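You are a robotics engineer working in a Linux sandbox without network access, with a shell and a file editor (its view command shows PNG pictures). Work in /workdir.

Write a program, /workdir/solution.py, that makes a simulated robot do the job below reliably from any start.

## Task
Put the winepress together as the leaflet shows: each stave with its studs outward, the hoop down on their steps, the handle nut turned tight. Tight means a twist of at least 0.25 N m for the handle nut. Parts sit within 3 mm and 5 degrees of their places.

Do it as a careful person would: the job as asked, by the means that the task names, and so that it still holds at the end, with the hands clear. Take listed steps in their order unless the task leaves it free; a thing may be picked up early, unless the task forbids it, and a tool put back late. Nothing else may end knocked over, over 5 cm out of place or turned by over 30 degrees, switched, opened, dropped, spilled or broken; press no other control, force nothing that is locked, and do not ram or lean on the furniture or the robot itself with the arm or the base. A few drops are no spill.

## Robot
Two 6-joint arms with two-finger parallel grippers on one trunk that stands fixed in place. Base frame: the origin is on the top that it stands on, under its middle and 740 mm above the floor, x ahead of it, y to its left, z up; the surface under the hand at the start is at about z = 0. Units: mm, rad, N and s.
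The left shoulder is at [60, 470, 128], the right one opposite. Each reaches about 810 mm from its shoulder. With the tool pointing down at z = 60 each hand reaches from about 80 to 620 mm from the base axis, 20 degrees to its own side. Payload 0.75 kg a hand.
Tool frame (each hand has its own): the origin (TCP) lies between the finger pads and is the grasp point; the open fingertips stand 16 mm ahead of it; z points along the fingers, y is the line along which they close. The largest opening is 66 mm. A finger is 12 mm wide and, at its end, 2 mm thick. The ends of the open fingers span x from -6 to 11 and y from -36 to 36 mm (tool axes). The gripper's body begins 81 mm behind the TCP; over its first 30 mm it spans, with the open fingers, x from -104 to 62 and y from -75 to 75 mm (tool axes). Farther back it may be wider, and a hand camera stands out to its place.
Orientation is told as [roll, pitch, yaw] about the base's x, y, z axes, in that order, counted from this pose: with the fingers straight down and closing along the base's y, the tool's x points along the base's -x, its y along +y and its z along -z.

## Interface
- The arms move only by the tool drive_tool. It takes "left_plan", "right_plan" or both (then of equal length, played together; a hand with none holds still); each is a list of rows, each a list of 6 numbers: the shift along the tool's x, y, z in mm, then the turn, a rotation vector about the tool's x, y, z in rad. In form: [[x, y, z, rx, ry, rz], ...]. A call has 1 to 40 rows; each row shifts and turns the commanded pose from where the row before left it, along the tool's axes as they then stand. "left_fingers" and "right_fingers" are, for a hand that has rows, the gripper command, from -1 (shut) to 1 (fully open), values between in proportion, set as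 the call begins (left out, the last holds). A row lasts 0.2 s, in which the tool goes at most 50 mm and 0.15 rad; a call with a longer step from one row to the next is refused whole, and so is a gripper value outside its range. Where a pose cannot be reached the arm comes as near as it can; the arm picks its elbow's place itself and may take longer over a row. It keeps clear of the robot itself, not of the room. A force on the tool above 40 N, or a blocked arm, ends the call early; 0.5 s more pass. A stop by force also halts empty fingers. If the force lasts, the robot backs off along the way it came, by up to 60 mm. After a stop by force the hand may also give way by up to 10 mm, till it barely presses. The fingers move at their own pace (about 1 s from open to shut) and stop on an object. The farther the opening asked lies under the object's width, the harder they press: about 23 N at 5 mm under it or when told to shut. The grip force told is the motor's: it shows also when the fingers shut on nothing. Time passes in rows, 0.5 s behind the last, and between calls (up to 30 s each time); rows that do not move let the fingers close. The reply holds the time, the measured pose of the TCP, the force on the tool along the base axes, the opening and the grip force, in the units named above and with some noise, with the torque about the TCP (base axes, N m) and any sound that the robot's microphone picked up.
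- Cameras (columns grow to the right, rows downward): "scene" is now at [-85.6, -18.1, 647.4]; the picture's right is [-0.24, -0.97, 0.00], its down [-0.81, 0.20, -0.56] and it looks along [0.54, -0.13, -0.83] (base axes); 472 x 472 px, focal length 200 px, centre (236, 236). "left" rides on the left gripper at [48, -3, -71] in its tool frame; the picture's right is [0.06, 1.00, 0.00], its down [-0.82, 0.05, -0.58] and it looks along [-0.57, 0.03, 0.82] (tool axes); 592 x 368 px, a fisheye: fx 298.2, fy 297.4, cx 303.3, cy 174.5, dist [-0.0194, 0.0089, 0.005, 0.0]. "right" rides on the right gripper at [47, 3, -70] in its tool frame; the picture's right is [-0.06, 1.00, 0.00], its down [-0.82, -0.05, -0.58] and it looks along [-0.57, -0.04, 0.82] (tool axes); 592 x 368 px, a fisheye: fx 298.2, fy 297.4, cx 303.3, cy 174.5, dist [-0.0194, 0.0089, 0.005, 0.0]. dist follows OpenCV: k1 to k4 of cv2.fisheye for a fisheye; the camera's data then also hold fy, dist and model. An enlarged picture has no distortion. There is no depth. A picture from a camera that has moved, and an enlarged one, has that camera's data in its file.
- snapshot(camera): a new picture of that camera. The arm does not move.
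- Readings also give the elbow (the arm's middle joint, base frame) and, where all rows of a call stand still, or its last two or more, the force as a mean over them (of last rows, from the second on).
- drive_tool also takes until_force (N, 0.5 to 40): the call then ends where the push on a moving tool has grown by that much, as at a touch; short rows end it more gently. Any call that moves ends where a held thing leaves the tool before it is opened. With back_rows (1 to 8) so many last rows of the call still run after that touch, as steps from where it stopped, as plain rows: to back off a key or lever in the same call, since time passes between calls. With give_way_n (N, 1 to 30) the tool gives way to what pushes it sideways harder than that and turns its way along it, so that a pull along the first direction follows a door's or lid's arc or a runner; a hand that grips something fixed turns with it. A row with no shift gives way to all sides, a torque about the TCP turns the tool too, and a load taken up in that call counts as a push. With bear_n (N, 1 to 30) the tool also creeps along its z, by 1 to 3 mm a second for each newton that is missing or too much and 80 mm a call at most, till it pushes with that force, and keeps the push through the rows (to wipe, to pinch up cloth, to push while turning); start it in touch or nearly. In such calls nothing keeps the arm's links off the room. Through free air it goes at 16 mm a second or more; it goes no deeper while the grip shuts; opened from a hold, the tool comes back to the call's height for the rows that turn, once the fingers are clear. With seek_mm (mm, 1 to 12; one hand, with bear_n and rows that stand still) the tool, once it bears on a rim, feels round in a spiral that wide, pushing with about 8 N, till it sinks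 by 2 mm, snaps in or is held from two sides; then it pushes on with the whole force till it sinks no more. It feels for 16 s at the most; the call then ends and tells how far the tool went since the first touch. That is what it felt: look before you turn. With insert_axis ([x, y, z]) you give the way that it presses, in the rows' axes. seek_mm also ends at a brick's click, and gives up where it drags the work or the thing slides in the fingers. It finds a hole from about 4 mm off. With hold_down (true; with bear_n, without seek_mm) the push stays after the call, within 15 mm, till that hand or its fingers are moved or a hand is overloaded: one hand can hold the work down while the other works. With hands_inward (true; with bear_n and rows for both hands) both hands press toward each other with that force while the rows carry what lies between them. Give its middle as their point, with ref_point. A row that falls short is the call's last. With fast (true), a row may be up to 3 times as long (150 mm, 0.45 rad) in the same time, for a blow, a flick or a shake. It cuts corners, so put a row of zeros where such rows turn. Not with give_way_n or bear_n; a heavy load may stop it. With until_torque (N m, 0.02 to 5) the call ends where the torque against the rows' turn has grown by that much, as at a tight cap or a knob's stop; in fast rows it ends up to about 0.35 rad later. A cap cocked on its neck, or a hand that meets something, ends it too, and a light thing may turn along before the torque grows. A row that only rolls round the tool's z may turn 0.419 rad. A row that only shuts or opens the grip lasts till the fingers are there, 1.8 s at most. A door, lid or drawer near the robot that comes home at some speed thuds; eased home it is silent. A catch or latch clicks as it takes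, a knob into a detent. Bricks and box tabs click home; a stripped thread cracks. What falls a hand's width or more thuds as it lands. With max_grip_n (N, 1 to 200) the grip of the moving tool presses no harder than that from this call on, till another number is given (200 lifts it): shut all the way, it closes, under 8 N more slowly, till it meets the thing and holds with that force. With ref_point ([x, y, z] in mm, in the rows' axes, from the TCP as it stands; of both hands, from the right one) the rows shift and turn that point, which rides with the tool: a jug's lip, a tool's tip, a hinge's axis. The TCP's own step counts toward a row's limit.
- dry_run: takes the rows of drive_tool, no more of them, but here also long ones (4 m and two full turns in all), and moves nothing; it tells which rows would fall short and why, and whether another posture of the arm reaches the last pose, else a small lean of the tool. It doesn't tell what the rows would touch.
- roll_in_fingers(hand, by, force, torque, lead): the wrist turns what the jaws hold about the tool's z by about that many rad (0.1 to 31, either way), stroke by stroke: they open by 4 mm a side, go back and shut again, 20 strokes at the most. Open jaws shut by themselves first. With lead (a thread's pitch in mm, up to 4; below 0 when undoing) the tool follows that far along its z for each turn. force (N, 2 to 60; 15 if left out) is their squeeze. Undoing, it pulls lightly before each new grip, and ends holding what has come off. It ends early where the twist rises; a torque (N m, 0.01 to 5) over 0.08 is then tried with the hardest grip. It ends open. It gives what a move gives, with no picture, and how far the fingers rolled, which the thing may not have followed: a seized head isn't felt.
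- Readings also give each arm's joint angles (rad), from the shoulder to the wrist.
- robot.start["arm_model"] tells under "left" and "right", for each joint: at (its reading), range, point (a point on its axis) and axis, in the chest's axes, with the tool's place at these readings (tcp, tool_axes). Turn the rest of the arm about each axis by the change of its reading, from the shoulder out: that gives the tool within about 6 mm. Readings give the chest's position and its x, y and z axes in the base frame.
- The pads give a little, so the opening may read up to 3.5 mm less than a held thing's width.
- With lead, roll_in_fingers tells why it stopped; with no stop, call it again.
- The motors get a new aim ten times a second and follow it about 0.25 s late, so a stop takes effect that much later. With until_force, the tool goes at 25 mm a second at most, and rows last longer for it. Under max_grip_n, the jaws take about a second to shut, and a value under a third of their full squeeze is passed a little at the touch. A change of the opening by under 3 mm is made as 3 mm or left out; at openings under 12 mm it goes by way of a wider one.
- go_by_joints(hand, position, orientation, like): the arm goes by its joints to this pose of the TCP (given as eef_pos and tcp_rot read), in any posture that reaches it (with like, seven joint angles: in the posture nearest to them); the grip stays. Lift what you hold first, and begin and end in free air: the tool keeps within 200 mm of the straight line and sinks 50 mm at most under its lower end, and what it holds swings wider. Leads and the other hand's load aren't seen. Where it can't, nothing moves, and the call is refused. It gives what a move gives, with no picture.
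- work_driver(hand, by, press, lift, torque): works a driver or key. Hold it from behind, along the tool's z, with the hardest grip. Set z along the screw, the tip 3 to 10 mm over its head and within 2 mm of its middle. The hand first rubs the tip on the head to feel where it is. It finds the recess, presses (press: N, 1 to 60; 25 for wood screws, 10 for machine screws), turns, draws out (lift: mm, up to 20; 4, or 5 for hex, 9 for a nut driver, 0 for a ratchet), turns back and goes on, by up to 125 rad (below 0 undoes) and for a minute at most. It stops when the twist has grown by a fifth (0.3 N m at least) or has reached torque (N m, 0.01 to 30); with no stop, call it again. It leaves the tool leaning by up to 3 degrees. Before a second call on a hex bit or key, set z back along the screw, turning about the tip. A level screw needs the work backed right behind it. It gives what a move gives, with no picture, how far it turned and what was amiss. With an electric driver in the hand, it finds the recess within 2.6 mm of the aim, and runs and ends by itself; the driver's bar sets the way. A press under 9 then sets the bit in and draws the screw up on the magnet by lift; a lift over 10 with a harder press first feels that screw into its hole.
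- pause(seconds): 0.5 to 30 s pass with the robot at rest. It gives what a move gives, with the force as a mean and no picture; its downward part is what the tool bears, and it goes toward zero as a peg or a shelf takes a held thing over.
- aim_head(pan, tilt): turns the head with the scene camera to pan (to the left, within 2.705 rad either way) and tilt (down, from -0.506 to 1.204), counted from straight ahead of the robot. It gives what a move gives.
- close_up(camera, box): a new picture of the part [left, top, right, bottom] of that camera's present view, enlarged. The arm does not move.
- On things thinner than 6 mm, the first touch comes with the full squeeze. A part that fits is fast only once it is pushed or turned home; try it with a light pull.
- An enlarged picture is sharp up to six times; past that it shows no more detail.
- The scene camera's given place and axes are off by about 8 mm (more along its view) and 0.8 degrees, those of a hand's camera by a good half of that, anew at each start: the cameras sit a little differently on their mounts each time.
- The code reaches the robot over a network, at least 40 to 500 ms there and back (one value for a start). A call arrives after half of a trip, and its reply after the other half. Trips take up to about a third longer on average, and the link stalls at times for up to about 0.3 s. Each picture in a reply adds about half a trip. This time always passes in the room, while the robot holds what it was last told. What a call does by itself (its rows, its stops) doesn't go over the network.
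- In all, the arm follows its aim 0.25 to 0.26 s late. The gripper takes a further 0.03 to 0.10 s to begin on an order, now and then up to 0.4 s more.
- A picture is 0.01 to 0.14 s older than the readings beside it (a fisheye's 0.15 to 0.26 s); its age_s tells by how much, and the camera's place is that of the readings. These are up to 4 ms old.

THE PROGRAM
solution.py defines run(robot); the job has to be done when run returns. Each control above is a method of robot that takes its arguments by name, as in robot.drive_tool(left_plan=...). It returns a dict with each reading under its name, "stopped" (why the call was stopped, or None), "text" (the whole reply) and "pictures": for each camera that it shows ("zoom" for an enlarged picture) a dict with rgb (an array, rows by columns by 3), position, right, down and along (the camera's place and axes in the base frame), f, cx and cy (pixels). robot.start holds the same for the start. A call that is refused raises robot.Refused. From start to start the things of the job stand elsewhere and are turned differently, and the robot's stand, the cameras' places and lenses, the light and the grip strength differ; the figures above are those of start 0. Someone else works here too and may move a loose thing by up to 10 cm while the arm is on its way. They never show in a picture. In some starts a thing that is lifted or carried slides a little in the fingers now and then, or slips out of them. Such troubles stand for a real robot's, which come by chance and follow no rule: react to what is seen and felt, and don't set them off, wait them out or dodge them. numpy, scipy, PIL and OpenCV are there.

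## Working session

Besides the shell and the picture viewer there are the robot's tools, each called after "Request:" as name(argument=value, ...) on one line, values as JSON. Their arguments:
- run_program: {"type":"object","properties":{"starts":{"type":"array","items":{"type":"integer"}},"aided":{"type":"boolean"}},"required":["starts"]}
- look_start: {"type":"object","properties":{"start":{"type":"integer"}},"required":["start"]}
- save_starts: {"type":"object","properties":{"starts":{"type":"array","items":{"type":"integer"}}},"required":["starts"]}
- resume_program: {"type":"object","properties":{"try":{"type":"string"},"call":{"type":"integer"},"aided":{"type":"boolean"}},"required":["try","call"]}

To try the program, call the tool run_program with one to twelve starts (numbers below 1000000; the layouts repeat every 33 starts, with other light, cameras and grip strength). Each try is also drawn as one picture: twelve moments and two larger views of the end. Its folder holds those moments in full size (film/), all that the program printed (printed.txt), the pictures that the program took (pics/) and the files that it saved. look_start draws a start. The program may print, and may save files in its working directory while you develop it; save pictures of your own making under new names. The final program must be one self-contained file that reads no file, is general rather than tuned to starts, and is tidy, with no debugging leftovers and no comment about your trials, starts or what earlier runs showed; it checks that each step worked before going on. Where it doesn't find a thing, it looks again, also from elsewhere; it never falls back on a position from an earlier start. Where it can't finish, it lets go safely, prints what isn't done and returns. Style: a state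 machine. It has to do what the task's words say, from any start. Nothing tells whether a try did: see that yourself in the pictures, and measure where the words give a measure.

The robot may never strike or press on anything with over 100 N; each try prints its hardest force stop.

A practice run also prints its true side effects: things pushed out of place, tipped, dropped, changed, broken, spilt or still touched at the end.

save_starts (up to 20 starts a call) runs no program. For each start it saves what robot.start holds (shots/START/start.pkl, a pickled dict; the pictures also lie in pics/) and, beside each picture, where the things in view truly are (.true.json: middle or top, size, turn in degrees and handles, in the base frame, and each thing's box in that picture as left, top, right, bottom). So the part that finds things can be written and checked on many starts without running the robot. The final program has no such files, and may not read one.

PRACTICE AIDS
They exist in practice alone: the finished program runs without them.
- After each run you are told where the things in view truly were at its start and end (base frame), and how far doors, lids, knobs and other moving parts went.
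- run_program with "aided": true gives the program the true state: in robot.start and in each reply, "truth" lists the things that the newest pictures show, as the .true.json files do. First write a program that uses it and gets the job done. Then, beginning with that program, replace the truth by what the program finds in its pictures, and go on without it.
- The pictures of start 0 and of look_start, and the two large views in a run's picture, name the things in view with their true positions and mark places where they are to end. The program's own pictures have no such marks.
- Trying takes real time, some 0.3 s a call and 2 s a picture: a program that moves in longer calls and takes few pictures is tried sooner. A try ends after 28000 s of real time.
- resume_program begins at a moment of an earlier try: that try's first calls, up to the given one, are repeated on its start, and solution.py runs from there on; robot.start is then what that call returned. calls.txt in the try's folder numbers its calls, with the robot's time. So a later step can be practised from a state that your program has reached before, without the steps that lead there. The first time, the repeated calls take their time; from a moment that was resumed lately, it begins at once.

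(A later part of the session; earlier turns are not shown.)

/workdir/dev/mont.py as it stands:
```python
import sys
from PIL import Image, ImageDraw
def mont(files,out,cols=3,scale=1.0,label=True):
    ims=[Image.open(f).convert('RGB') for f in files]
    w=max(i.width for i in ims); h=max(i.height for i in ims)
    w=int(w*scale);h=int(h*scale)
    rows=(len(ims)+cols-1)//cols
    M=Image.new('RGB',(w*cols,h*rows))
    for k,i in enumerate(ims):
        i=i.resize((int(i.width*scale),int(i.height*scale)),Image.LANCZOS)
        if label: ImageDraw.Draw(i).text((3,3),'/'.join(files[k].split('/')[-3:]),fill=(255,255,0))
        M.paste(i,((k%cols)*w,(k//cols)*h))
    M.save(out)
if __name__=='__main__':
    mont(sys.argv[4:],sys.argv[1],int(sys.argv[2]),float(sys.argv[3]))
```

```bash
cd /workdir; cat src/45_robot.py src/50_space.py src/55_room.py
```

```text
# ---------------------------------------------------------------- the robot

LEAST_STEP = np.array([0.8, 1.0, 1.2, 1.8, 1.8, 2.5]) / 1000
READING_NOISE = np.array([0.1, 0.1, 0.1, 0.0008, 0.0008, 0.0008])
JOINT_NOISE = 0.0006
MOST_ROWS = 40


class Setback(Exception):
    """A step did not work out."""


class Link:
    """The robot's controls and its latest readings."""

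    def __init__(self, robot):
        self.robot, self.readings, self.rested = robot, robot.start, True

    def move(self, control, **arguments):
        self.readings, self.rested = getattr(self.robot, control)(**arguments), control == "pause"
        return self.readings["stopped"]

    def rest(self):
        if not self.rested:
            self.move("pause", seconds=0.5)

    def close_up(self, camera, window):
        self.rest()
        return self.robot.close_up(camera=camera, box=[float(edge) for edge in window])["pictures"]["zoom"]


class Camera:
    """A camera's lens, and the colour that the table has in its pictures."""

    def __init__(self, link, name):
        self.link, self.name, self.lens, self.table = link, name, link.readings["pictures"][name], None
        self.size = np.array(self.lens["rgb"].shape[1::-1], float)

    def pixels_of(self, frame, points):
        seen, lens = apply(inverse(frame), np.atleast_2d(points)), self.lens
        aside = np.maximum(np.linalg.norm(seen[:, :2], axis=1), 1e-9)
        angle = np.minimum(np.arctan2(aside, seen[:, 2]), 1.4)
        spread = angle * np.polyval(np.r_[lens["dist"][::-1], 1.0], angle ** 2) if "dist" in lens else np.tan(angle)
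        return [lens["cx"], lens["cy"]] + lens["f"] * seen[:, :2] * (spread / aside)[:, None]

    def sees(self, frame, points):
        pixels = self.pixels_of(frame, points)
        return ((pixels > 0) & (pixels < self.size)).all(1)

    def picture(self, frame, points, border):
        """An enlarged picture of some points, with a border of so many mm round them."""
        pixels = self.pixels_of(frame, points)
        pixels = np.clip(pixels, 20.0, self.size - 20.0)
        border = max(20.0, border * self.lens["f"] / length(np.mean(points, 0) - frame[:3, 3]))
        middle = (pixels.min(0) + pixels.max(0)) / 2
        half = np.clip(np.ptp(pixels, axis=0) / 2 + border, self.size[0] / 12, 190.0)
        return self.link.close_up(self.name, np.r_[np.maximum(middle - half, 0), np.minimum(middle + half, self.size)])


class Head:
    """The scene camera. Its error is how it truly sits, in its own axes."""

    def __init__(self, link):
        self.link, self.camera, self.error = link, Camera(link, "scene"), np.eye(4)
        self.read_pose = camera_pose(self.camera.lens)

    @property
    def eye(self):
        return self.read_pose @ self.error

    def aim(self, pan, tilt):
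        self.link.move("aim_head", pan=pan, tilt=tilt)
        self.read_pose = camera_pose(self.link.close_up("scene", np.r_[0.0, 0.0, self.camera.size]))

    def look(self, points, border, robot_parts):
        picture = self.camera.picture(self.eye, points, border)
        return View(picture, camera_pose(picture) @ self.error, self.camera.table, robot_parts)


class Arm:
    """An arm with its gripper and camera.

    The true joint angles lie off the readings by fixed offsets. A joint comes to rest off its aim by its sag, and
    short of that by its play. Ways holds the direction in which each joint went last, and bias what is left over.
    """

    def __init__(self, link, name):
        start = link.readings
        self.link, self.name, self.camera = link, name, Camera(link, name)
        self.chain = Chain(start["arm_model"][name], np.array(start["chest position"]))
        self.read_mount = inverse(self.read_pose) @ camera_pose(self.camera.lens)
        self.mount, self.offsets = self.read_mount, np.zeros(6)
        self.command, self.adrift, self.ways, self.bias = self.read_pose, True, np.zeros(6), np.zeros(6)
        self.home = self.chain.solve(pose(self.chain.shoulder * [0, 0.96, 0] + [250, 0, 330], TOOL_DOWN))

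    def reading(self, name):
        return np.array(self.link.readings[f"{self.name}_{name}"], float)

    @property
    def read_pose(self):
        return pose(self.reading("eef_pos"), Rotation.from_euler("xyz", self.reading("tcp_rot")).as_matrix() @ TOOL_DOWN)

    @property
    def angles(self):
        """The true joint angles, from the joints' readings and the finer reading of the tool's pose."""
        read = self.reading("joint angles")[JOINTS]
        slope = self.chain.jacobian(read) / READING_NOISE[:, None]
        error = difference(self.read_pose, self.chain.forward(read)) / READING_NOISE
        return read + np.linalg.solve(slope.T @ slope + np.eye(6) / JOINT_NOISE ** 2, slope.T @ error) + self.offsets

    @property
    def tool(self):
        return self.chain.forward(self.angles)

    @property
    def opening(self):
        return float(self.reading("opening"))

    def reach(self, tool):
        """The joint angles for a pose, or None unless the arm can work there with room to spare in each joint."""
        angles = self.chain.solve(tool)
        if angles is None or angles[4] < 0.35 or abs(angles[3]) > 1.7 or angles[2] - self.chain.crook < 0.42:
            return None
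        room = np.abs(self.chain.limits - (angles - self.offsets)[:, None]).min(1)
        inside = (self.chain.limits[:, 0] < angles - self.offsets) & (angles - self.offsets < self.chain.limits[:, 1])
        return angles if inside.all() and room.min() > 0.08 else None

    def body(self, angles=None, opening=None):
        """The fingers, the palm, the forearm and the upper arm."""
        elbow, wrist, tool, axes = self.chain.links(self.angles if angles is None else angles)
        parts = [Thing(fingers_shape(round(self.opening if opening is None else opening)), tool), Thing(PALM, tool)]
        for start, end in ((elbow, wrist), (self.chain.shoulder, elbow)):
            along = unit(end - start)
            parts.append(Thing(ARM_LINK, pose(start, np.c_[np.cross(axes[1], along), axes[1], along])))
        return parts

    def look(self, points, border):
        self.link.rest()
        eye = self.tool @ self.mount
        return View(self.camera.picture(eye, points, border), eye, self.camera.table, self.body()[:1])

    def slack(self, angles):
        """Where the joints come to rest, counted from their aims. The shoulder's sag and play grow with the reach."""
        _, wrist, tool, _ = self.chain.links(angles)
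        reach = length((0.5 * (wrist + tool[:3, 3]) - self.chain.shoulder)[:2])
        sag, play = np.array([[0, 0.037 * reach, 11, 0, 0, 0], [2.7, 0.028 * reach, 4.2, 2.2, 2.2, 2.2]]) / 1000
        return sag - self.ways * play + self.bias

    def aim_for(self, angles):
        return self.chain.forward(angles - self.offsets - self.slack(angles))

    def lose_track(self):
        """The robot has changed the commanded pose by itself, to about where the tool is."""
        self.adrift, self.ways, self.bias = True, np.array([0.0, 1.0, 1.0, 0.0, 0.0, 0.0]), np.zeros(6)
        self.command = self.aim_for(self.angles)

    def regain_track(self):
        """Commands the present pose outright, in free air."""
        self.command = self.aim_for(self.angles)
        orientation = Rotation.from_matrix(self.command[:3, :3] @ TOOL_DOWN).as_euler("xyz")
        try:
            self.link.move("go_by_joints", hand=self.name, position=self.command[:3, 3].tolist(),
                           orientation=orientation.tolist(), like=self.reading("joint angles").tolist())
            self.adrift = False
        except self.link.robot.Refused:
            pass

    def drive(self, commands, **options):
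        """Plays some commanded poses, and tells why the robot stopped, if it did."""
        for first in range(0, len(commands), MOST_ROWS):
            rows = []
            for command in commands[first:first + MOST_ROWS]:
                step, self.command = inverse(self.command) @ command, command
                rows.append(np.r_[step[:3, 3], rotvec(step)].tolist())
            stopped = self.link.move("drive_tool", **{f"{self.name}_plan": rows}, **options)
            if stopped or "now the measured one" in self.link.readings["text"]:
                self.lose_track()
                return stopped or "the arm fell short"
        return None

    def follow(self, path, touching=False, **options):
        """Goes through some joint angles, each joint aimed beyond its play. Only a touching move may be stopped."""
        anchor, commands = self.angles, []
        for angles in path:
            moved = np.abs(angles - anchor) > LEAST_STEP
            self.ways, anchor = np.where(moved, np.sign(angles - anchor), self.ways), np.where(moved, angles, anchor)
            commands.append(self.aim_for(anchor))
        stopped = self.drive(commands, **options)
        if touching:
            return stopped
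        if stopped:
            raise Setback(f"the {self.name} arm was stopped: {stopped}")
        self.bias += self.angles - anchor
        return None

    def travel(self, corners):
        """Goes by the joints from corner to corner, easing off at each."""
        if self.adrift:
            self.regain_track()
        path = []
        for start, end in zip([self.angles] + list(corners), corners):
            tools = [self.chain.forward(angles) for angles in np.linspace(start, end, 9)]
            rows = max(max(length(second[:3, 3] - first[:3, 3]) / 32.0, turn_of(first, second) / 0.11)
                       for first, second in zip(tools, tools[1:]))
            path += [start + part * (end - start) for part in eased(8 * rows)]
        self.follow(path)

    def line(self, start, end, pace):
        """The joint angles along a straight line of the tool, at so many mm a row."""
        change = difference(end, start)
        path = [self.chain.solve(nudged(start, part * change))
                for part in eased(max(length(change[:3]), 300 * length(change[3:])) / pace)]
        if any(angles is None for angles in path):
            raise Setback(f"the {self.name} arm cannot reach that far")
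        return path

    def glide(self, end, pace=15.0, **options):
        return self.follow(self.line(self.tool, end, pace), **options)

    def settle(self, tool, point=FINGERTIP, tolerance=0.6, tries=5):
        """Corrects the arm until a point of the tool is where it should be."""
        for _ in range(tries):
            error = difference(tool, self.tool, point)
            if length(error[:3]) < tolerance and length(error[3:]) < 0.008:
                break
            self.follow([self.chain.solve(tool)] * 2)

    def set_fingers(self, opening, **options):
        """Opens or shuts the fingers, and tells how wide they then are."""
        self.drive([self.command] * 2, **{f"{self.name}_fingers": min(2 * opening / WIDEST - 1, 1.0)}, **options)
        return self.opening


def eased(rows):
    """Parts of a whole way that start and end gently, with no step longer than one in so many rows."""
    count = math.ceil(rows) + 3
    speeds = np.minimum(np.minimum(np.arange(count) + 0.5, count - 0.5 - np.arange(count)), 3.0)
    return np.cumsum(speeds) / speeds.sum()


# ---------------------------------------------------------------- free space

MARGIN = 15.0
CRUISING_HEIGHT = 55.0
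LEVERS = np.array([520.0, 520.0, 400.0, 200.0, 260.0, 110.0])


class Space:
    """Where an arm can go among some things, with its fingers at an opening and perhaps a load in the tool's frame."""

    def __init__(self, arm, things, opening, load, margin):
        self.arm, self.things, self.opening, self.load, self.margin = arm, list(things), opening, load, margin
        clouds = [thing.points for thing in self.things]
        self.lows, self.highs = np.array([c.min(0) for c in clouds]), np.array([c.max(0) for c in clouds])

    def room(self, angles):
        """How far the hand, its load and the forearm are from any thing, and how high they are over the table."""
        parts = self.arm.body(angles, self.opening)[:3]
        if self.load is not None:
            parts.append(self.load.at(parts[0].pose @ self.load.pose))
        gap, height = self.margin + 30.0, math.inf
        for part in parts:
            points = part.points
            low, high = points.min(0), points.max(0)
            apart = np.linalg.norm(np.maximum(np.maximum(self.lows - high, low - self.highs), 0), axis=1)
            for index in np.argsort(apart):
                if apart[index] >= gap or gap < 0:
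                    break
                gap = min(gap, part.gap(self.things[index], gap))
            height = min(height, low[2])
        return np.array([gap, height])

    def passable(self, start, end, needed):
        part, sweep = 0.0, float(np.abs(end - start) @ LEVERS) + 1e-9
        while part < 1:
            angles = start + part * (end - start)
            spare = (self.room(angles) - needed(angles)).min()
            if spare < 0:
                return False
            part += (spare + 8.0) / sweep
        return True

    def corners(self, ends, count):
        """Postures worth going by: over the ends, drawn back from them, and to either side."""
        found, random = [self.arm.home], np.random.default_rng(count)
        for angles in ends:
            tool = self.arm.chain.forward(angles)
            back = unit((self.arm.chain.shoulder - tool[:3, 3]) * [1, 1, 0])
            steps = [(0, 0, 35), (0, 0, 80), (0, 0, 140), (70, 0, 60), (70, 0, 140), (160, 0, 30), (160, 0, 140),
                     (30, 110, 30), (30, -110, 30)] + list(random.uniform([-80, -180, 0], [250, 180, 220], (count, 3)))
            found += [self.arm.reach(shifted(tool, near * back + aside * np.cross(UP, back) + up * UP))
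                      for near, aside, up in steps]
        return [angles for angles in found if angles is not None]

    def route(self, start, goal):
        """The corners of a clear way to some joint angles, or None. The margins shrink to what its ends allow."""
        wanted = np.array([self.margin, CRUISING_HEIGHT])
        ends = [(self.arm.chain.forward(angles), self.room(angles)) for angles in (start, goal)]

        def needed(angles):
            tool = self.arm.chain.forward(angles)
            return np.min([wanted] + [room - 1.5 + np.array([0.08, 0.3]) * length(tool[:3, 3] - end[:3, 3])
                                      for end, room in ends], axis=0)

        if self.passable(start, goal, needed):
            return [goal]
        for extra in (0, 25):
            nodes = [start, goal] + [angles for angles in self.corners((start, goal), extra)
                                     if (self.room(angles) > needed(angles)).all()]
            costs = np.linalg.norm((np.array(nodes)[:, None] - nodes) * LEVERS, axis=2) + 60.0
            queue, reached = [(0.0, 0.0, [0])], set()
            while queue:
                _, cost, way = heapq.heappop(queue)
                last = way[-1]
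                if last in reached or len(way) > 1 and not self.passable(nodes[way[-2]], nodes[last], needed):
                    continue
                if last == 1:
                    return [nodes[index] for index in way[1:]]
                reached.add(last)
                for index in set(range(len(nodes))) - reached:
                    further = cost + costs[last, index]
                    heapq.heappush(queue, (further + 2 * (costs[index, 1] - 60.0), further, way + [index]))
        return None

    def go(self, goal):
        corners = self.route(self.arm.angles, goal)
        if corners is None:
            raise Setback(f"the {self.arm.name} arm has no clear way")
        self.arm.travel(corners)


# ---------------------------------------------------------------- the room as the robot knows it

HEAD_TILT = 0.95
SCENE_ERROR = (8.0, 8.0, 8.0, 0.014, 0.014, 0.014)
STOCK = {HOOP: 1, PLATE: 1, DISC: 1, SPACER: 2, WASHER: 1, NUT: 1}


class Room:
    """The robot, the pan with what is fitted to it, and what else stands on the table."""

    def __init__(self, robot):
        self.link = Link(robot)
        self.head, self.arms = Head(self.link), [Arm(self.link, "left"), Arm(self.link, "right")]
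        self.robot_base = [Thing(CAMERA_POLE, np.eye(4))]
        self.robot_base += [Thing(ARM_BASE, pose(arm.chain.shoulder * [1, 1, 0])) for arm in self.arms]
        self.pan, self.furniture, self.fitted, self.loose = None, [], [], []

    @property
    def press(self):
        return [self.pan] + self.fitted if self.pan else []

    def things(self, *without):
        return [thing for thing in self.robot_base + self.press + self.furniture + self.loose if thing not in without]

    def other(self, arm):
        return self.arms[1 - self.arms.index(arm)]

    def space(self, arm, opening, load=None, without=(), margin=MARGIN):
        other = self.other(arm)
        return Space(arm, self.things(*without) + other.body(other.home), opening, load, margin)

    def scene_view(self, points, border):
        return self.head.look(points, border, [part for arm in self.arms for part in arm.body()])

    def overview(self):
        views = [self.scene_view([[240.0, y, 0.0]], 400.0) for y in (300.0, -300.0)]
        self.head.camera.table = table_colour(views, self.things())
        for view in views:
            view.table = self.head.camera.table
        return views

    def find_pan(self):
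        views = self.overview()
        for (guess,) in spot(views, PAN, self.robot_base):
            fit = fit_pan([self.scene_view([guess[:3, 3] + 90 * UP], 140.0)], guess[:3, 3])
            if fit.support > 0.6:
                self.pan = Thing(PAN.shape, standing(fit.pose[:3, 3] * [1, 1, 0], yaw_of(fit.pose)), PAN)
                return self.align_head()
        raise Setback("the pan is not to be seen")

    def align_head(self):
        """Corrects the scene camera's pose by the pan's."""
        view = self.scene_view([self.pan.middle], 140.0)
        rough = best_fit([view], [[self.pan.at(shifted(self.pan.pose, [x, y, 0]))] for x in (-8, 8) for y in (-8, 8)],
                         (15.0, 15.0, 15.0, 0.02, 0.02, 0.03), 12.0, self.fitted)
        eye = view.camera[:3, 3]
        start = difference(rough.pose, self.pan.pose, apply(inverse(self.pan.pose), eye))
        fit = fit_things([view], [self.pan], SCENE_ERROR, 3.0, self.fitted, eye, start)
        if fit.support > 0.5:
            self.head.error = self.head.error @ inverse(view.camera) @ self.pan.pose @ inverse(fit.pose) @ view.camera

    def survey(self):
        """Finds the leaflet, the rack and the loose parts anew."""
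        self.furniture, self.loose = [], []
        views = self.overview()
        leaflet = find_leaflet(views + [self.scene_view([[560.0, self.pan.pose[1, 3], 100.0]], 300.0)], self.things())
        if leaflet is not None:
            self.furniture.append(Thing(LEAFLET.shape, leaflet, LEAFLET))
        self.find_rack(views)
        for kind, count in STOCK.items():
            self.find_parts(views, kind, count - sum(part.kind is kind for part in self.fitted))

    def find_rack(self, views):
        for guesses in spot(views, RACK, self.things(), 2):
            view = self.scene_view([guesses[0][:3, 3] + 55 * UP], 165.0)
            rough = best_fit([view], [racked(guess, SLOTS) for guess in guesses], LEVEL, 12.0, self.things()).pose
            fit = max((fit_things([view], racked(rough @ standing([0, 0, 0], yaw), SLOTS), LEVEL, 6.0, self.things())
                       for yaw in (0.0, math.pi)), key=lambda fit: fit.support)
            if fit.support > 0.5:
                rack, *staves = racked(standing(fit.pose[:3, 3] * [1, 1, 0], yaw_of(fit.pose)), SLOTS)
                self.furniture.append(rack)
                self.loose += staves
                return

    def find_parts(self, views, kind, count):
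        for guesses in spot(views, kind, self.things(), count + 3) if count else []:
            view = self.scene_view([guesses[0][:3, 3] + kind.level * UP], kind.shape.radius + 35.0)
            fit = best_fit([view], [[Thing(kind.shape, guess)] for guess in guesses], ON_TABLE, 10.0, self.things())
            if fit.support > 0.65:
                self.loose.append(Thing(kind.shape, standing(fit.pose[:3, 3] * [1, 1, 0], yaw_of(fit.pose)), kind))
                if sum(part.kind is kind for part in self.loose) == count:
                    return
```

```bash
cd /workdir; cat src/58_calibration.py src/60_holds.py src/65_errand.py; cat dev/dbg.py dev/e3.py dev/build.sh
```

```text
# ---------------------------------------------------------------- calibration

OFFSET_SPREAD = np.array([0.02, 0.02, 0.02, 0.06, 0.06, 0.06])
MOUNT_SPREAD = np.array([5.0, 5.0, 5.0, 0.008, 0.008, 0.008])
ARM_NOISE = np.diag([0.3, 0.3, 0.3, 0.001, 0.001, 0.001]) ** 2
PAN_VIEWS = 5


def whitening(covariance):
    return np.linalg.cholesky(np.linalg.inv(covariance)).T


class Calibration:
    """Finds the joints' offsets, the hand cameras' mounts and the pan's true place.

    The fingers in a hand camera's pictures give its mount, and the pan as seen from several sides gives the rest.
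    """

    def __init__(self, room):
        self.room, self.first_guess = room, room.pan.pose
        self.mounts = {arm: (arm.read_mount, np.diag(1 / MOUNT_SPREAD)) for arm in room.arms}
        self.sightings, self.x = [], np.zeros(27)

    def measure_mount(self, arm):
        sights = []
        for opening in (24.0, WIDEST):
            arm.set_fingers(opening)
            shape = fingers_shape(round(arm.opening, 1))
            view = arm.look(apply(arm.tool, [[4, -48, 15], [4, 48, 15], [-10, 0, -25]]), 12.0)
            arm.camera.table = view.table = np.median(view.rgb[:view.rgb.shape[0] // 2].reshape(-1, 3), 0)
            view.camera = arm.read_mount
            sights.append(Sight(view, shape, lambda x: nudged(np.eye(4), x, arm.read_mount[:3, 3])))
        starts = [np.r_[shift, 0, 0, 0] for shift in np.r_[np.zeros((1, 3)), 6 * np.eye(3), -6 * np.eye(3)]]
        rough = max((Fit(sights, MOUNT_SPREAD, 6.0, start) for start in starts), key=lambda fit: fit.support)
        fit = Fit(sights, MOUNT_SPREAD, 1.2, rough.x)
        note("mount", fit, fit.x)
        if fit.support < 0.6:
            raise Setback(f"the {arm.name} camera does not show its fingers")
        arm.mount = inverse(fit.pose) @ arm.read_mount
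        self.mounts[arm] = (arm.mount, whitening(fit.covariance))

    def postures(self, arm, space):
        """The joint angles from which the pan is in view behind the fingertips, the safest first."""
        sight, found = unit(FINGERTIP - arm.mount[:3, 3]), []
        for yaw, lean, distance in itertools.product(range(0, 360, 30), (-25, -10, 5, 20, 35, 50), (240, 290, 340)):
            axes = leaning(yaw * DEGREE, lean * DEGREE)
            angles = arm.reach(pose(self.room.pan.middle - axes @ (arm.mount[:3, 3] + distance * sight), axes))
            if angles is not None and abs(angles[5]) < 2.4 and (space.room(angles) > [space.margin, 130]).all():
                found.append((distance + 2 * abs(lean - 10) + 40 * abs(angles[5]) + 60 * abs(angles[3]), angles))
        return [angles for _, angles in sorted(found, key=lambda pair: pair[0])]

    def sight_pan(self, arm):
        pan, known = self.room.pan, any(sighting[0] is arm for sighting in self.sightings)
        view = arm.look([pan.middle], 120.0 if known else 160.0)
        places = [pan.pose[:3, 3]] + [guesses[0][:3, 3] for guesses in ([] if known else spot([view], PAN, [], 1))]
        guesses = [[pan.at(standing(place, yaw_of(pan.pose) + turn))]
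                   for place in places for turn in ((0.0,) if known else (-0.1, 0.0, 0.1))]
        spread = (30.0, 30.0, 30.0, 0.08, 0.08, 0.1)
        rough = best_fit([view], guesses, spread, 10.0 if known else 16.0, self.room.things(pan)).pose
        fit = fit_things([view], [pan.at(rough)], spread, 3.0, self.room.things(pan))
        note("pan", fit, difference(fit.pose, pan.pose, PAN.shape.middle))
        if fit.support > 0.65 and turn_of(fit.pose, pan.pose) < 0.27:
            self.add(arm, view, fit)

    def add(self, arm, view, fit):
        read = arm.chain.solve(view.camera @ inverse(arm.mount)) - arm.offsets
        self.sightings.append((arm, read, inverse(view.camera) @ fit.pose, whitening(fit.covariance + ARM_NOISE)))
        self.x = least_squares(self.misfit, self.x, loss="soft_l1", x_scale="jac").x
        self.room.pan.pose, models = self.model(self.x)
        for each, (offsets, mount, _) in models.items():
            each.offsets, each.mount = offsets, mount

    def model(self, x):
        pan = nudged(self.first_guess, np.r_[x[:2], 0, 0, 0, x[2]])
        return pan, {arm: (own[:6], nudged(self.mounts[arm][0], own[6:]), own[6:])
                     for arm, own in zip(self.room.arms, x[3:].reshape(2, 12))}

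    def misfit(self, x):
        pan, models = self.model(x)
        errors = [x[:3] / [15.0, 15.0, 0.03]]
        for arm, (offsets, _, change) in models.items():
            errors += [offsets / OFFSET_SPREAD, self.mounts[arm][1] @ change]
        for arm, read, seen, weight in self.sightings:
            offsets, mount, _ = models[arm]
            errors.append(weight @ difference(arm.chain.forward(read + offsets) @ mount @ seen, pan, PAN.shape.middle))
        return np.concatenate(errors)

    def calibrate(self, arm):
        self.measure_mount(arm)
        visited = []
        for _ in range(2 * PAN_VIEWS):
            count = sum(sighting[0] is arm for sighting in self.sightings)
            if count == PAN_VIEWS:
                return
            space = self.room.space(arm, WIDEST, margin=25.0 if count else 60.0)
            postures = self.postures(arm, space)
            if not postures:
                break
            goal = max(postures, key=lambda angles: min((length((angles - other) * LEVERS) for other in visited), default=0))
            visited.append(goal)
            corners = space.route(arm.angles, goal)
            if corners is not None:
                arm.travel(corners)
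                self.sight_pan(arm)
        raise Setback(f"the {arm.name} camera does not find the pan")


# ---------------------------------------------------------------- choosing how to move a part

STANDOFF = 45.0
WORK_GAP = 3.0
HANDING_OVER = 25.0
LEANS = (0, 15, -15, 25, -25, 35, -35, 45)


class Hold:
    """A way to hold a part: its pose in the tool's frame, its width between the fingers, and their opening."""

    def __init__(self, point, yaw, lean, width, spare=16.0, cost=0.0):
        axes = leaning(yaw * DEGREE, lean * DEGREE)
        self.pose = inverse(pose(np.array(point) - axes @ FINGERTIP, axes))
        self.width, self.opening, self.cost = width, min(width + spare, WIDEST), cost + (lean / 12) ** 2

    def tool_for(self, frame):
        return frame @ inverse(self.pose)


def holds_at(point, yaws, width, **options):
    return [Hold(point, yaw, lean, width, **options) for yaw in yaws for lean in LEANS]


HOLDS = {DISC: holds_at((0, 0, 10), [0], 28.0, spare=24.0), PLATE: holds_at((0, 0, 22), [0], 44.0, spare=22.0),
         SPACER: holds_at((0, 0, 15), [0], 50.0), WASHER: holds_at((0, 0, 4.5), [0], 38.0, spare=20.0),
         HOOP: holds_at((68.7, 0, 9), [90, -90], 4.6, spare=12.0), NUT: holds_at((0, 0, 29), [0, 180], 14.0, spare=20.0),
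         STAVE: holds_at((-2.5, 0, 96), [90, -90], 7.0, spare=14.0)}


def turned_every_way(frame):
    return [frame @ standing([0, 0, 0], yaw * DEGREE) for yaw in range(0, 360, 12)]


class Place:
    """Where a part is taken or left: the poses that will do, and how far it goes straight up or down there."""

    def __init__(self, frames, stroke, most_slide=0.0):
        self.frames, self.stroke, self.most_slide = frames, stroke, most_slide


class Stop:
    """An arm's stop at a place: the part's pose, and how far it slides down after the fingers let go."""

    def __init__(self, arm, hold, frame, stroke, slide, cost):
        self.arm, self.hold, self.frame, self.stroke, self.slide, self.cost = arm, hold, frame, stroke, slide, cost


def backed_off(tool, distance=STANDOFF):
    return tool @ pose([0, 0, -distance])


def strain(arm, angles):
    """How awkward a posture is: stretched out, with the wrist nearly straight, or much twisted."""
    bend = angles[2] - arm.chain.crook
    return (12 * max(1.0 - bend, 0)) ** 2 / 4 + (5 * max(0.9 - angles[4], 0)) ** 2 + (angles[3] / 0.6) ** 2 \
        + (angles[5] / 1.6) ** 2


def best_stop(space, hold, place):
    """The easiest stop with a hold at a place, or None if the arm cannot work there."""
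    arm, candidates = space.arm, []
    for frame in place.frames:
        postures = [arm.reach(tool) for tool in (hold.tool_for(frame), backed_off(hold.tool_for(frame)),
                                                 hold.tool_for(raised(frame, place.stroke)))]
        if all(angles is not None for angles in postures):
            candidates.append((max(strain(arm, angles) for angles in postures), frame, postures[2]))
    for cost, frame, above in sorted(candidates, key=lambda candidate: candidate[0]):
        for slide in np.arange(0.0, place.most_slide + 1, 4.0):
            tool = hold.tool_for(raised(frame, slide))
            postures = (arm.reach(tool), arm.reach(backed_off(tool, STANDOFF / 2)), arm.reach(backed_off(tool)), above)
            if all(angles is not None and (space.room(angles) > [WORK_GAP, 1.5]).all() for angles in postures):
                return Stop(arm, hold, frame, place.stroke, slide, cost + hold.cost / 2 + slide / 6)
    return None


class Mover:
    """Chooses the arm and the hold for moving a part, by way of a rest on the table if no hold serves both ends."""

    def __init__(self, room, part):
        self.room, self.part = room, part
        self.spaces = {(arm, opening): room.space(arm, opening, without=[part])
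                       for arm in room.arms for opening in {hold.opening for hold in HOLDS[part.kind]}}

    def at_rest(self, frame):
        return Place(turned_every_way(frame) if self.part.kind.round else [frame], 40.0)

    def stops(self, place, ways=None):
        ways = ways or itertools.product(self.room.arms, HOLDS[self.part.kind])
        found = {(arm, hold): best_stop(self.spaces[arm, hold.opening], hold, place) for arm, hold in ways}
        return {way: stop for way, stop in found.items() if stop}

    @staticmethod
    def cheapest(first, second):
        pairs = [(first[way].cost + second[way].cost, first[way], second[way]) for way in first if way in second]
        return min(pairs, key=lambda pair: pair[0], default=(math.inf, None, None))

    def rests(self):
        """Free spots on the table between the arms, the roomiest first."""
        things, spots = self.room.things(self.part), []
        for x, y in itertools.product(range(110, 480, 35), range(-245, 250, 35)):
            there = self.part.at(standing([x, y, 0]))
            gap = min(there.gap(thing, 90.0) for thing in things)
            if gap > 25:
                spots.append((0.15 * math.hypot(x - 200, y) - gap, [x, y, 0.0]))
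        return [spot for _, spot in sorted(spots)]

    def choose(self, target):
        """The stops at which to take the part and to leave it, and whether that is at its target."""
        taking, leaving = self.stops(self.at_rest(self.part.pose)), self.stops(target)
        best = self.cheapest(taking, leaving) + (True,)
        if best[0] > HANDING_OVER and taking and leaving:
            for spot in self.rests()[:6]:
                for yaw in (0.0,) if self.part.kind.round else np.arange(0, 2 * math.pi, math.pi / 4):
                    resting = self.stops(self.at_rest(standing(spot, yaw)), taking.keys() | leaving.keys())
                    cost, take, leave = self.cheapest(taking, resting)
                    cost += self.cheapest(resting, leaving)[0] + HANDING_OVER
                    if cost < best[0]:
                        best = (cost, take, leave, False)
        if best[1] is None:
            raise Setback(f"no arm can take the {self.part.kind.name} to its place")
        return best[1:]


# ---------------------------------------------------------------- moving a part

AT_REST = (10.0, 10.0, 3.0, 0.005, 0.005, 0.12)
IN_HAND = (4.0, 0.8, 4.0, 0.04, 0.1, 0.03)


class Errand:
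    """One part's way, in one hand, from where it rests to another place."""

    def __init__(self, room, part, take, leave):
        self.room, self.part, self.take, self.leave = room, part, take, leave
        self.arm, self.hold = take.arm, take.hold
        self.load = None

    def posture(self, tool):
        angles = self.arm.chain.solve(tool)
        if angles is None:
            raise Setback(f"the {self.arm.name} arm cannot reach that far")
        return angles

    def approach(self):
        """Brings the open fingers over the part, and finds it anew with the hand's camera."""
        arm, part = self.arm, self.part
        part.pose = self.take.frame
        arm.set_fingers(self.hold.opening)
        self.room.space(arm, self.hold.opening).go(self.posture(backed_off(self.hold.tool_for(part.pose))))
        for _ in range(3):
            guesses = [[part.at(shifted(part.pose, [x, y, 0]))] for x, y in ((0, 0), (7, 0), (-7, 0), (0, 7), (0, -7))]
            fit = best_fit([arm.look(part.points, 15.0)], guesses, AT_REST, 8.0, self.room.things(part))
            note("seen", fit, difference(fit.pose, part.pose, part.shape.middle))
            if fit.support < 0.5:
                break
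            moved, part.pose = length(fit.pose[:3, 3] - part.pose[:3, 3]), fit.pose
            arm.glide(backed_off(self.hold.tool_for(part.pose)))
            if moved < 8:
                return
        raise Setback(f"the {part.kind.name} is not where it was")

    def grasp(self):
        arm, tool = self.arm, self.hold.tool_for(self.part.pose)
        arm.glide(backed_off(tool, 4.0))
        arm.settle(tool, tolerance=1.3, tries=3)
        width = arm.set_fingers(0.0)
        note("grasp", None, np.r_[difference(arm.tool, tool, FINGERTIP)], width)
        if not -4.5 < width - self.hold.width < 2.0:
            raise Setback(f"the fingers did not close on the {self.part.kind.name}")
        self.load = self.part.at(inverse(arm.tool) @ self.part.pose)
        self.room.loose.remove(self.part)
        arm.glide(raised(arm.tool, self.take.stroke), 10.0)

    @property
    def held(self):
        return self.load.at(self.arm.tool @ self.load.pose)

    def examine(self):
        """Finds how the part sits in the fingers."""
        arm, tool, guess = self.arm, self.arm.tool, self.load.pose
        views = [arm.look(self.held.points, 12.0), self.room.scene_view(self.held.points, 15.0)]
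        sights = [Sight(view, self.part.shape, lambda x: tool @ nudged(guess, x, FINGERTIP),
                        self.room.things() + view.robot_parts) for view in views]
        fit = Fit(sights[:1], IN_HAND, 4.0)
        other = Fit(sights[1:], IN_HAND, 6.0, fit.x)
        self.load.pose = inverse(tool) @ fit.pose
        note("held", fit, difference(self.load.pose, self.hold.pose, apply(inverse(self.hold.pose), FINGERTIP)), np.sqrt(np.diag(fit.covariance)) * [1, 1, 1, 57, 57, 57])
        note("scene", other, difference(other.pose, fit.pose))

    def tool_for(self, frame):
        return frame @ inverse(self.load.pose)

    def carry(self):
        above = self.tool_for(raised(self.leave.frame, self.leave.stroke))
        self.room.space(self.arm, self.hold.width, self.load).go(self.posture(above))

    def release(self):
        arm = self.arm
        arm.set_fingers(self.hold.opening)
        self.load = None
        arm.glide(backed_off(arm.tool))


import pickle,time,os
from PIL import Image
np.set_printoptions(precision=1,suppress=True,linewidth=170)
NOTE=[0]
def drawfit(view,fits,scale=1.0):
    im=cv2.resize(np.clip(view.rgb,0,255).astype(np.uint8),None,fx=scale,fy=scale,interpolation=cv2.INTER_CUBIC)
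    for f in fits:
      for s in f.sights:
        if s.view is not view or not len(s.points): continue
        u=(view.pixels_of(apply(s.placing(f.x),s.points))+0.5)*scale-0.5
        for p,h in zip(u,s.hits): cv2.circle(im,(int(round(p[0]*8)),int(round(p[1]*8))),8,(0,255,0) if h>0.4 else (0,120,255),-1,cv2.LINE_AA,3)
    return im
def note(tag,fit,d=None,*more):
    NOTE[0]+=1
    if fit is not None:
        for k,v in enumerate({id(s.view):s.view for s in fit.sights}.values()): Image.fromarray(drawfit(v,[fit])).save(f'n{NOTE[0]:03d}_{tag}{k or ""}.jpg',quality=92)
    print(NOTE[0],tag,'' if fit is None else f'{fit.support:.2f}/{fit.samples}','' if d is None else np.array(d)*([1,1,1,57.3,57.3,57.3] if len(d)==6 else 1),*more)
def boot(robot):
    room=Room(robot)
    for a in room.arms: a.travel([a.home])
    room.head.aim(0.0,HEAD_TILT); room.find_pan(); room.survey(); cal=Calibration(room)
    for a in room.arms: cal.calibrate(a); room.space(a,WIDEST).go(a.home)
    room.align_head(); room.survey(); return room
def dump(room,name):
    pickle.dump(dict(arms=[{k:getattr(a,k) for k in('read_mount','mount','offsets','command','adrift','ways','bias')} for a in room.arms],cams=[(c.lens,c.table) for c in (room.head.camera,room.arms[0].camera,room.arms[1].camera)],
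      head=(room.head.error,room.head.read_pose),start=room.link.robot.start,pan=room.pan.pose,**{k:[(t.kind.name,t.pose) for t in getattr(room,k)] for k in('furniture','fitted','loose')}),open(name,'wb'))
def restore(robot,name):
    d=pickle.load(open(name,'rb')); now=robot.start; robot.start=d['start']; room=Room(robot); room.link.readings=now; room.link.rest=Link.rest.__get__(room.link); room.link.rested=False; room.link.rest()
    for a,v in zip(room.arms,d['arms']): a.__dict__.update(v)
    for c,v in zip((room.head.camera,room.arms[0].camera,room.arms[1].camera),d['cams']): c.lens,c.table=v
    room.head.error,room.head.read_pose=d['head']; room.pan=Thing(PAN.shape,d['pan'],PAN); K={k.name:k for k in (*STOCK,STAVE,RACK,LEAFLET)}
    for k in('furniture','fitted','loose'): setattr(room,k,[Thing(K[n].shape,p,K[n]) for n,p in d[k]])
    return room
def run(robot):
    room=restore(robot,'/workdir/runs/015_start12/boot.pkl'); room.survey(); print(room.loose[0].pose[:3,3],yaw_of(room.loose[0].pose)); P=room.pan.pose
    part=min([p for p in room.loose if p.kind is STAVE],key=lambda p:length(p.pose[:3,3]-P[:3,3]))
    take,leave,final=Mover(room,part).choose(Place([P@SOCKETS[4]],35.))
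    e=Errand(room,part,take,leave); e.approach(); e.grasp(); e.examine(); e.carry(); e.examine(); arm=e.arm
    T=e.tool_for(raised(leave.frame,21)); arm.glide(T); foot=e.load.pose[:3,3]
    for k in range(5):
        print('err',difference(arm.tool,T,foot)*[1,1,1,57,57,57]); arm.settle(T,foot,0.3,1)
    e.examine(); v=arm.look(room.pan.points,5.); f=fit_things([v],[room.pan],(3,3,3,.01,.01,.01),3.,[e.held]); note('pan',f,f.x)
    dump(room,'hover.pkl'); pickle.dump((e.load.pose,HOLDS[STAVE].index(e.hold)),open('load.pkl','wb'))
#!/bin/bash
# usage: build.sh [upto] [extra files...]
cd /workdir; upto=${1:-99}; shift
: > solution.py
for f in src/*.py; do b=$(basename $f); [[ "${b:0:2}" > "$upto" ]] || cat $f >> solution.py; done
for f in "$@"; do cat $f >> solution.py; done
python -c "import ast;ast.parse(open('/workdir/solution.py').read())" && wc -l solution.py
```

```bash
cd /workdir; cat dev/core.py dev/mock.py dev/t_r2.py
```

```text
import glob, json, pickle, os, sys
from PIL import Image
def load(upto='99', ns=None):
    ns={} if ns is None else ns
    for f in sorted(glob.glob('/workdir/'+os.environ.get('SRC','src')+'/*.py')):
        if os.path.basename(f)[:2]<=upto: exec(compile(open(f).read(),f,'exec'),ns)
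    return ns
import numpy as np, cv2
def pic(path):
    d=json.load(open(path[:-4]+'.json')); d={k:(np.array(v) if isinstance(v,list) else v) for k,v in d.items()}
    d['rgb']=np.array(Image.open(path).convert('RGB')); return d
def draw(view,sights,x,scale=2,gain=1.0):
    im=cv2.resize(np.clip(view.rgb*gain,0,255).astype(np.uint8),None,fx=scale,fy=scale,interpolation=cv2.INTER_CUBIC)
    for s in sights:
        if s.view is not view or not s.measured or not len(s.points): continue
        T=s.placing(x); u=(view.project(s.points@T[:3,:3].T+T[:3,3])+0.5)*scale-0.5
        hits=getattr(s,'hits',np.zeros(len(u)))
        if len(hits)!=len(u): hits=np.zeros(len(u))
        for p,h in zip(u,hits):
            cv2.circle(im,(int(round(p[0]*8)),int(round(p[1]*8))),8 if scale>=1.5 else 6,(0,255,0) if h>0.4 else (0,120,255),-1,cv2.LINE_AA,3)
    return im
def save(ims,out,cols=2):
    h=max(i.shape[0] for i in ims); w=max(i.shape[1] for i in ims); rows=(len(ims)+cols-1)//cols
    M=np.zeros((rows*h,cols*w,3),np.uint8)
    for k,i in enumerate(ims): M[k//cols*h:k//cols*h+i.shape[0],k%cols*w:k%cols*w+i.shape[1]]=i
    Image.fromarray(M).save(out)
def plot(series,w=560,h=170,title=''):
    im=np.full((h,w,3),255,np.uint8); cols=[(220,0,0),(0,0,0),(0,0,255),(0,160,0),(200,120,0)]
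    lo=min(min(s) for s in series); hi=max(max(s) for s in series)+1e-9; n=max(len(s) for s in series)
    for s,c in zip(series,cols):
        p=np.c_[np.arange(len(s))/max(n-1,1)*(w-1),(hi-np.array(s))/(hi-lo)*(h-8)+4]
        cv2.polylines(im,[(p*8).astype(np.int32)],False,c,1,cv2.LINE_AA,3)
    cv2.putText(im,f'{title} {lo:.1f}..{hi:.1f}',(3,12),0,.4,(0,100,0),1,cv2.LINE_AA); im[-1]=0; im[:,-1]=0
    return im
import sys,time; sys.path.insert(0,'/workdir/dev')
from core import *
globals().update(load(os.environ.get('UPTO','99')))
np.set_printoptions(precision=2,suppress=True,linewidth=170)
def truths(s):
    out=[]
    for f in glob.glob(f'/workdir/shots/{s}/**/*.true.json',recursive=True):
        d=json.load(open(f)); d=d if isinstance(d,list) else d.get('things',d)
        for t in d:
            if not any(t['name']==u['name'] and t['centre']==u['centre'] for u in out): out.append(t)
    return out
def mock_room(s):
    st=pickle.load(open(f'/workdir/shots/{s}/start.pkl','rb'))
    class R: start=st
    room=Room(R); T=truths(s)
    t=[t for t in T if t['name']=='press pan'][0]; a=np.radians(t['yaw']-90)
    room.pan=Thing(PAN.shape,standing(np.r_[t['centre'][:2],0]-8.6*heading(a),a),PAN)
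    room.furniture=[Thing(LEAFLET.shape,standing([max(520,room.pan.pose[0,3]+150),room.pan.pose[1,3],0]),LEAFLET)]
    S=[t for t in T if t['name']=='stave']
    for t in S: room.loose.append(Thing(STAVE.shape,standing(np.r_[t['centre'][:2],6],np.radians(t['yaw']-90)),STAVE))
    if len(S)==10: room.furniture.append(Thing(RACK.shape,standing(np.mean([t['centre'] for t in S],0)*[1,1,0],np.radians(S[0]['yaw']-90)),RACK))
    for k in STOCK:
        room.loose+=[Thing(k.shape,standing(np.r_[t['centre'][:2],0]),k) for t in T if t['name']==k.name]
    return room
exec(open('/workdir/dev/mock.py').read()); exec(open('/workdir/dev/dbg.py').read())
d=pickle.load(open('runs/015_start12/boot.pkl','rb')); err=d['head'][0]; tb=d['cams'][0][1]; print(difference(err,np.eye(4))*[1,1,1,57,57,57])
F=sorted(glob.glob('runs/016_start12/pics/*zoom.png')); P=[pic(f) for f in F]; V=[View(p,camera_pose(p)@err,tb) for p in P]
g=spot(V[:2],RACK,[],2); print([x[0][:3,3] for x in g]); v=V[3]; ims=[]
for yaw in (0,np.pi):
  for sp in (LEVEL,ON_TABLE):
    f=best_fit([v],[racked(x@standing([0,0,0],yaw),SLOTS) for x in g[0]],sp,12.); print(f.support,f.pose[:3,3],yaw_of(f.pose),np.degrees(tilt_of(f.pose))); ims.append(drawfit(v,[f],1.2))
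save(ims,'tmp/m.png',2)
```

```bash
cd /workdir; ls runs/016_start12 runs/016_start12/pics; ls runs/010_start0 ; ls shots | head -50; cat dev/t_rack.py; python dev/mont.py tmp/m.png 2 1.0 runs/016_start12/pics/$(ls runs/016_start12/pics | grep zoom.png | sed -n 4p) start0/pics/000_scene.png
```

```text
runs/016_start12:
calls.txt
film
film.png
pics
printed.txt
solution.py

runs/016_start12/pics:
088_zoom.json
088_zoom.png
089_zoom.json
089_zoom.png
090_zoom.json
090_zoom.png
091_zoom.json
091_zoom.png
092_zoom.json
092_zoom.png
093_zoom.json
093_zoom.png
095_zoom.json
095_zoom.png
096_zoom.json
096_zoom.png
097_zoom.json
097_zoom.png
098_zoom.json
098_zoom.png
099_zoom.json
099_zoom.png
100_zoom.json
100_zoom.png
calls.txt
film
film.png
log.pkl
pics
printed.txt
solution.py
0
1
10
11
12
13
14
15
16
17
18
19
2
20
21
22
23
24
25
26
27
28
29
3
30
31
32
4
5
6
7
8
9
exec(open('/workdir/dev/t_find.py').read().split("if __name__")[0])
ims=[]
for s in (0,4,8,10,16,19,25,29):
    st,log=pickle.load(open(f'runs/010_start{s}/log.pkl','rb')); T=log[2]['truth']
    V=[View(e['pic'],camera_pose(e['pic'])) for e in log if e.get('tag')=='half']
    tb=table_colour(V,[])
    R=[View(e['pic'],camera_pose(e['pic']),tb) for e in log if e.get('tag') in('rack',)]
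    for v in V: v.table=tb
    PV=[View(e['pic'],camera_pose(e['pic']),tb) for e in log if e.get('tag')=='pan']; f=fit_pan(PV,spot(V,PAN,[],1)[0][0][:3,3]); pan=f.pose; t=[t for t in T if t['name']=='press pan'][0]
    a=np.radians(t['yaw']-90); Pn=standing(np.r_[t['centre'][:2],0]-8.6*heading(a),a)
    K=Pn@inverse(pan)
    for v in V+R: v.camera=K@v.camera
    S=[t for t in T if t['name']=='stave']; F=standing(np.mean([t['centre'] for t in S],0)*[1,1,0],np.radians(S[0]['yaw']-90))
    val=colour_map(V,WOOD,70)[0]; sc=ring_mean(val,0,90)-ring_mean(val,98,112); m,y=long_axis(val,F[:3,3],190)
    fs=[fit_things(R,racked(F@standing([0,0,0],k*np.pi),SLOTS),(10,10,.02,1e-4,1e-4,.05),6) for k in (0,1)]
    print(s,[round(f.support,2) for dz in (-3,3) for f in [fit_things(R,racked(F@standing([0,0,dz],k*np.pi),SLOTS),(10,10,.02,1e-4,1e-4,.05),6) for k in (0,1)]],[(round(f.support,2),f.x*[1,1,1,57,57,57]) for f in fs])
    if s in(0,4,8): ims+=[drawfit(R[0],fs[:1],1.0),(R[0].likeness(WOOD,cv2.GaussianBlur(R[0].rgb,(0,0),1))[...,None]*[255,255,255]).astype(np.uint8)]
save(ims[::2]+ims[1::2],'tmp/m.png',3)
```

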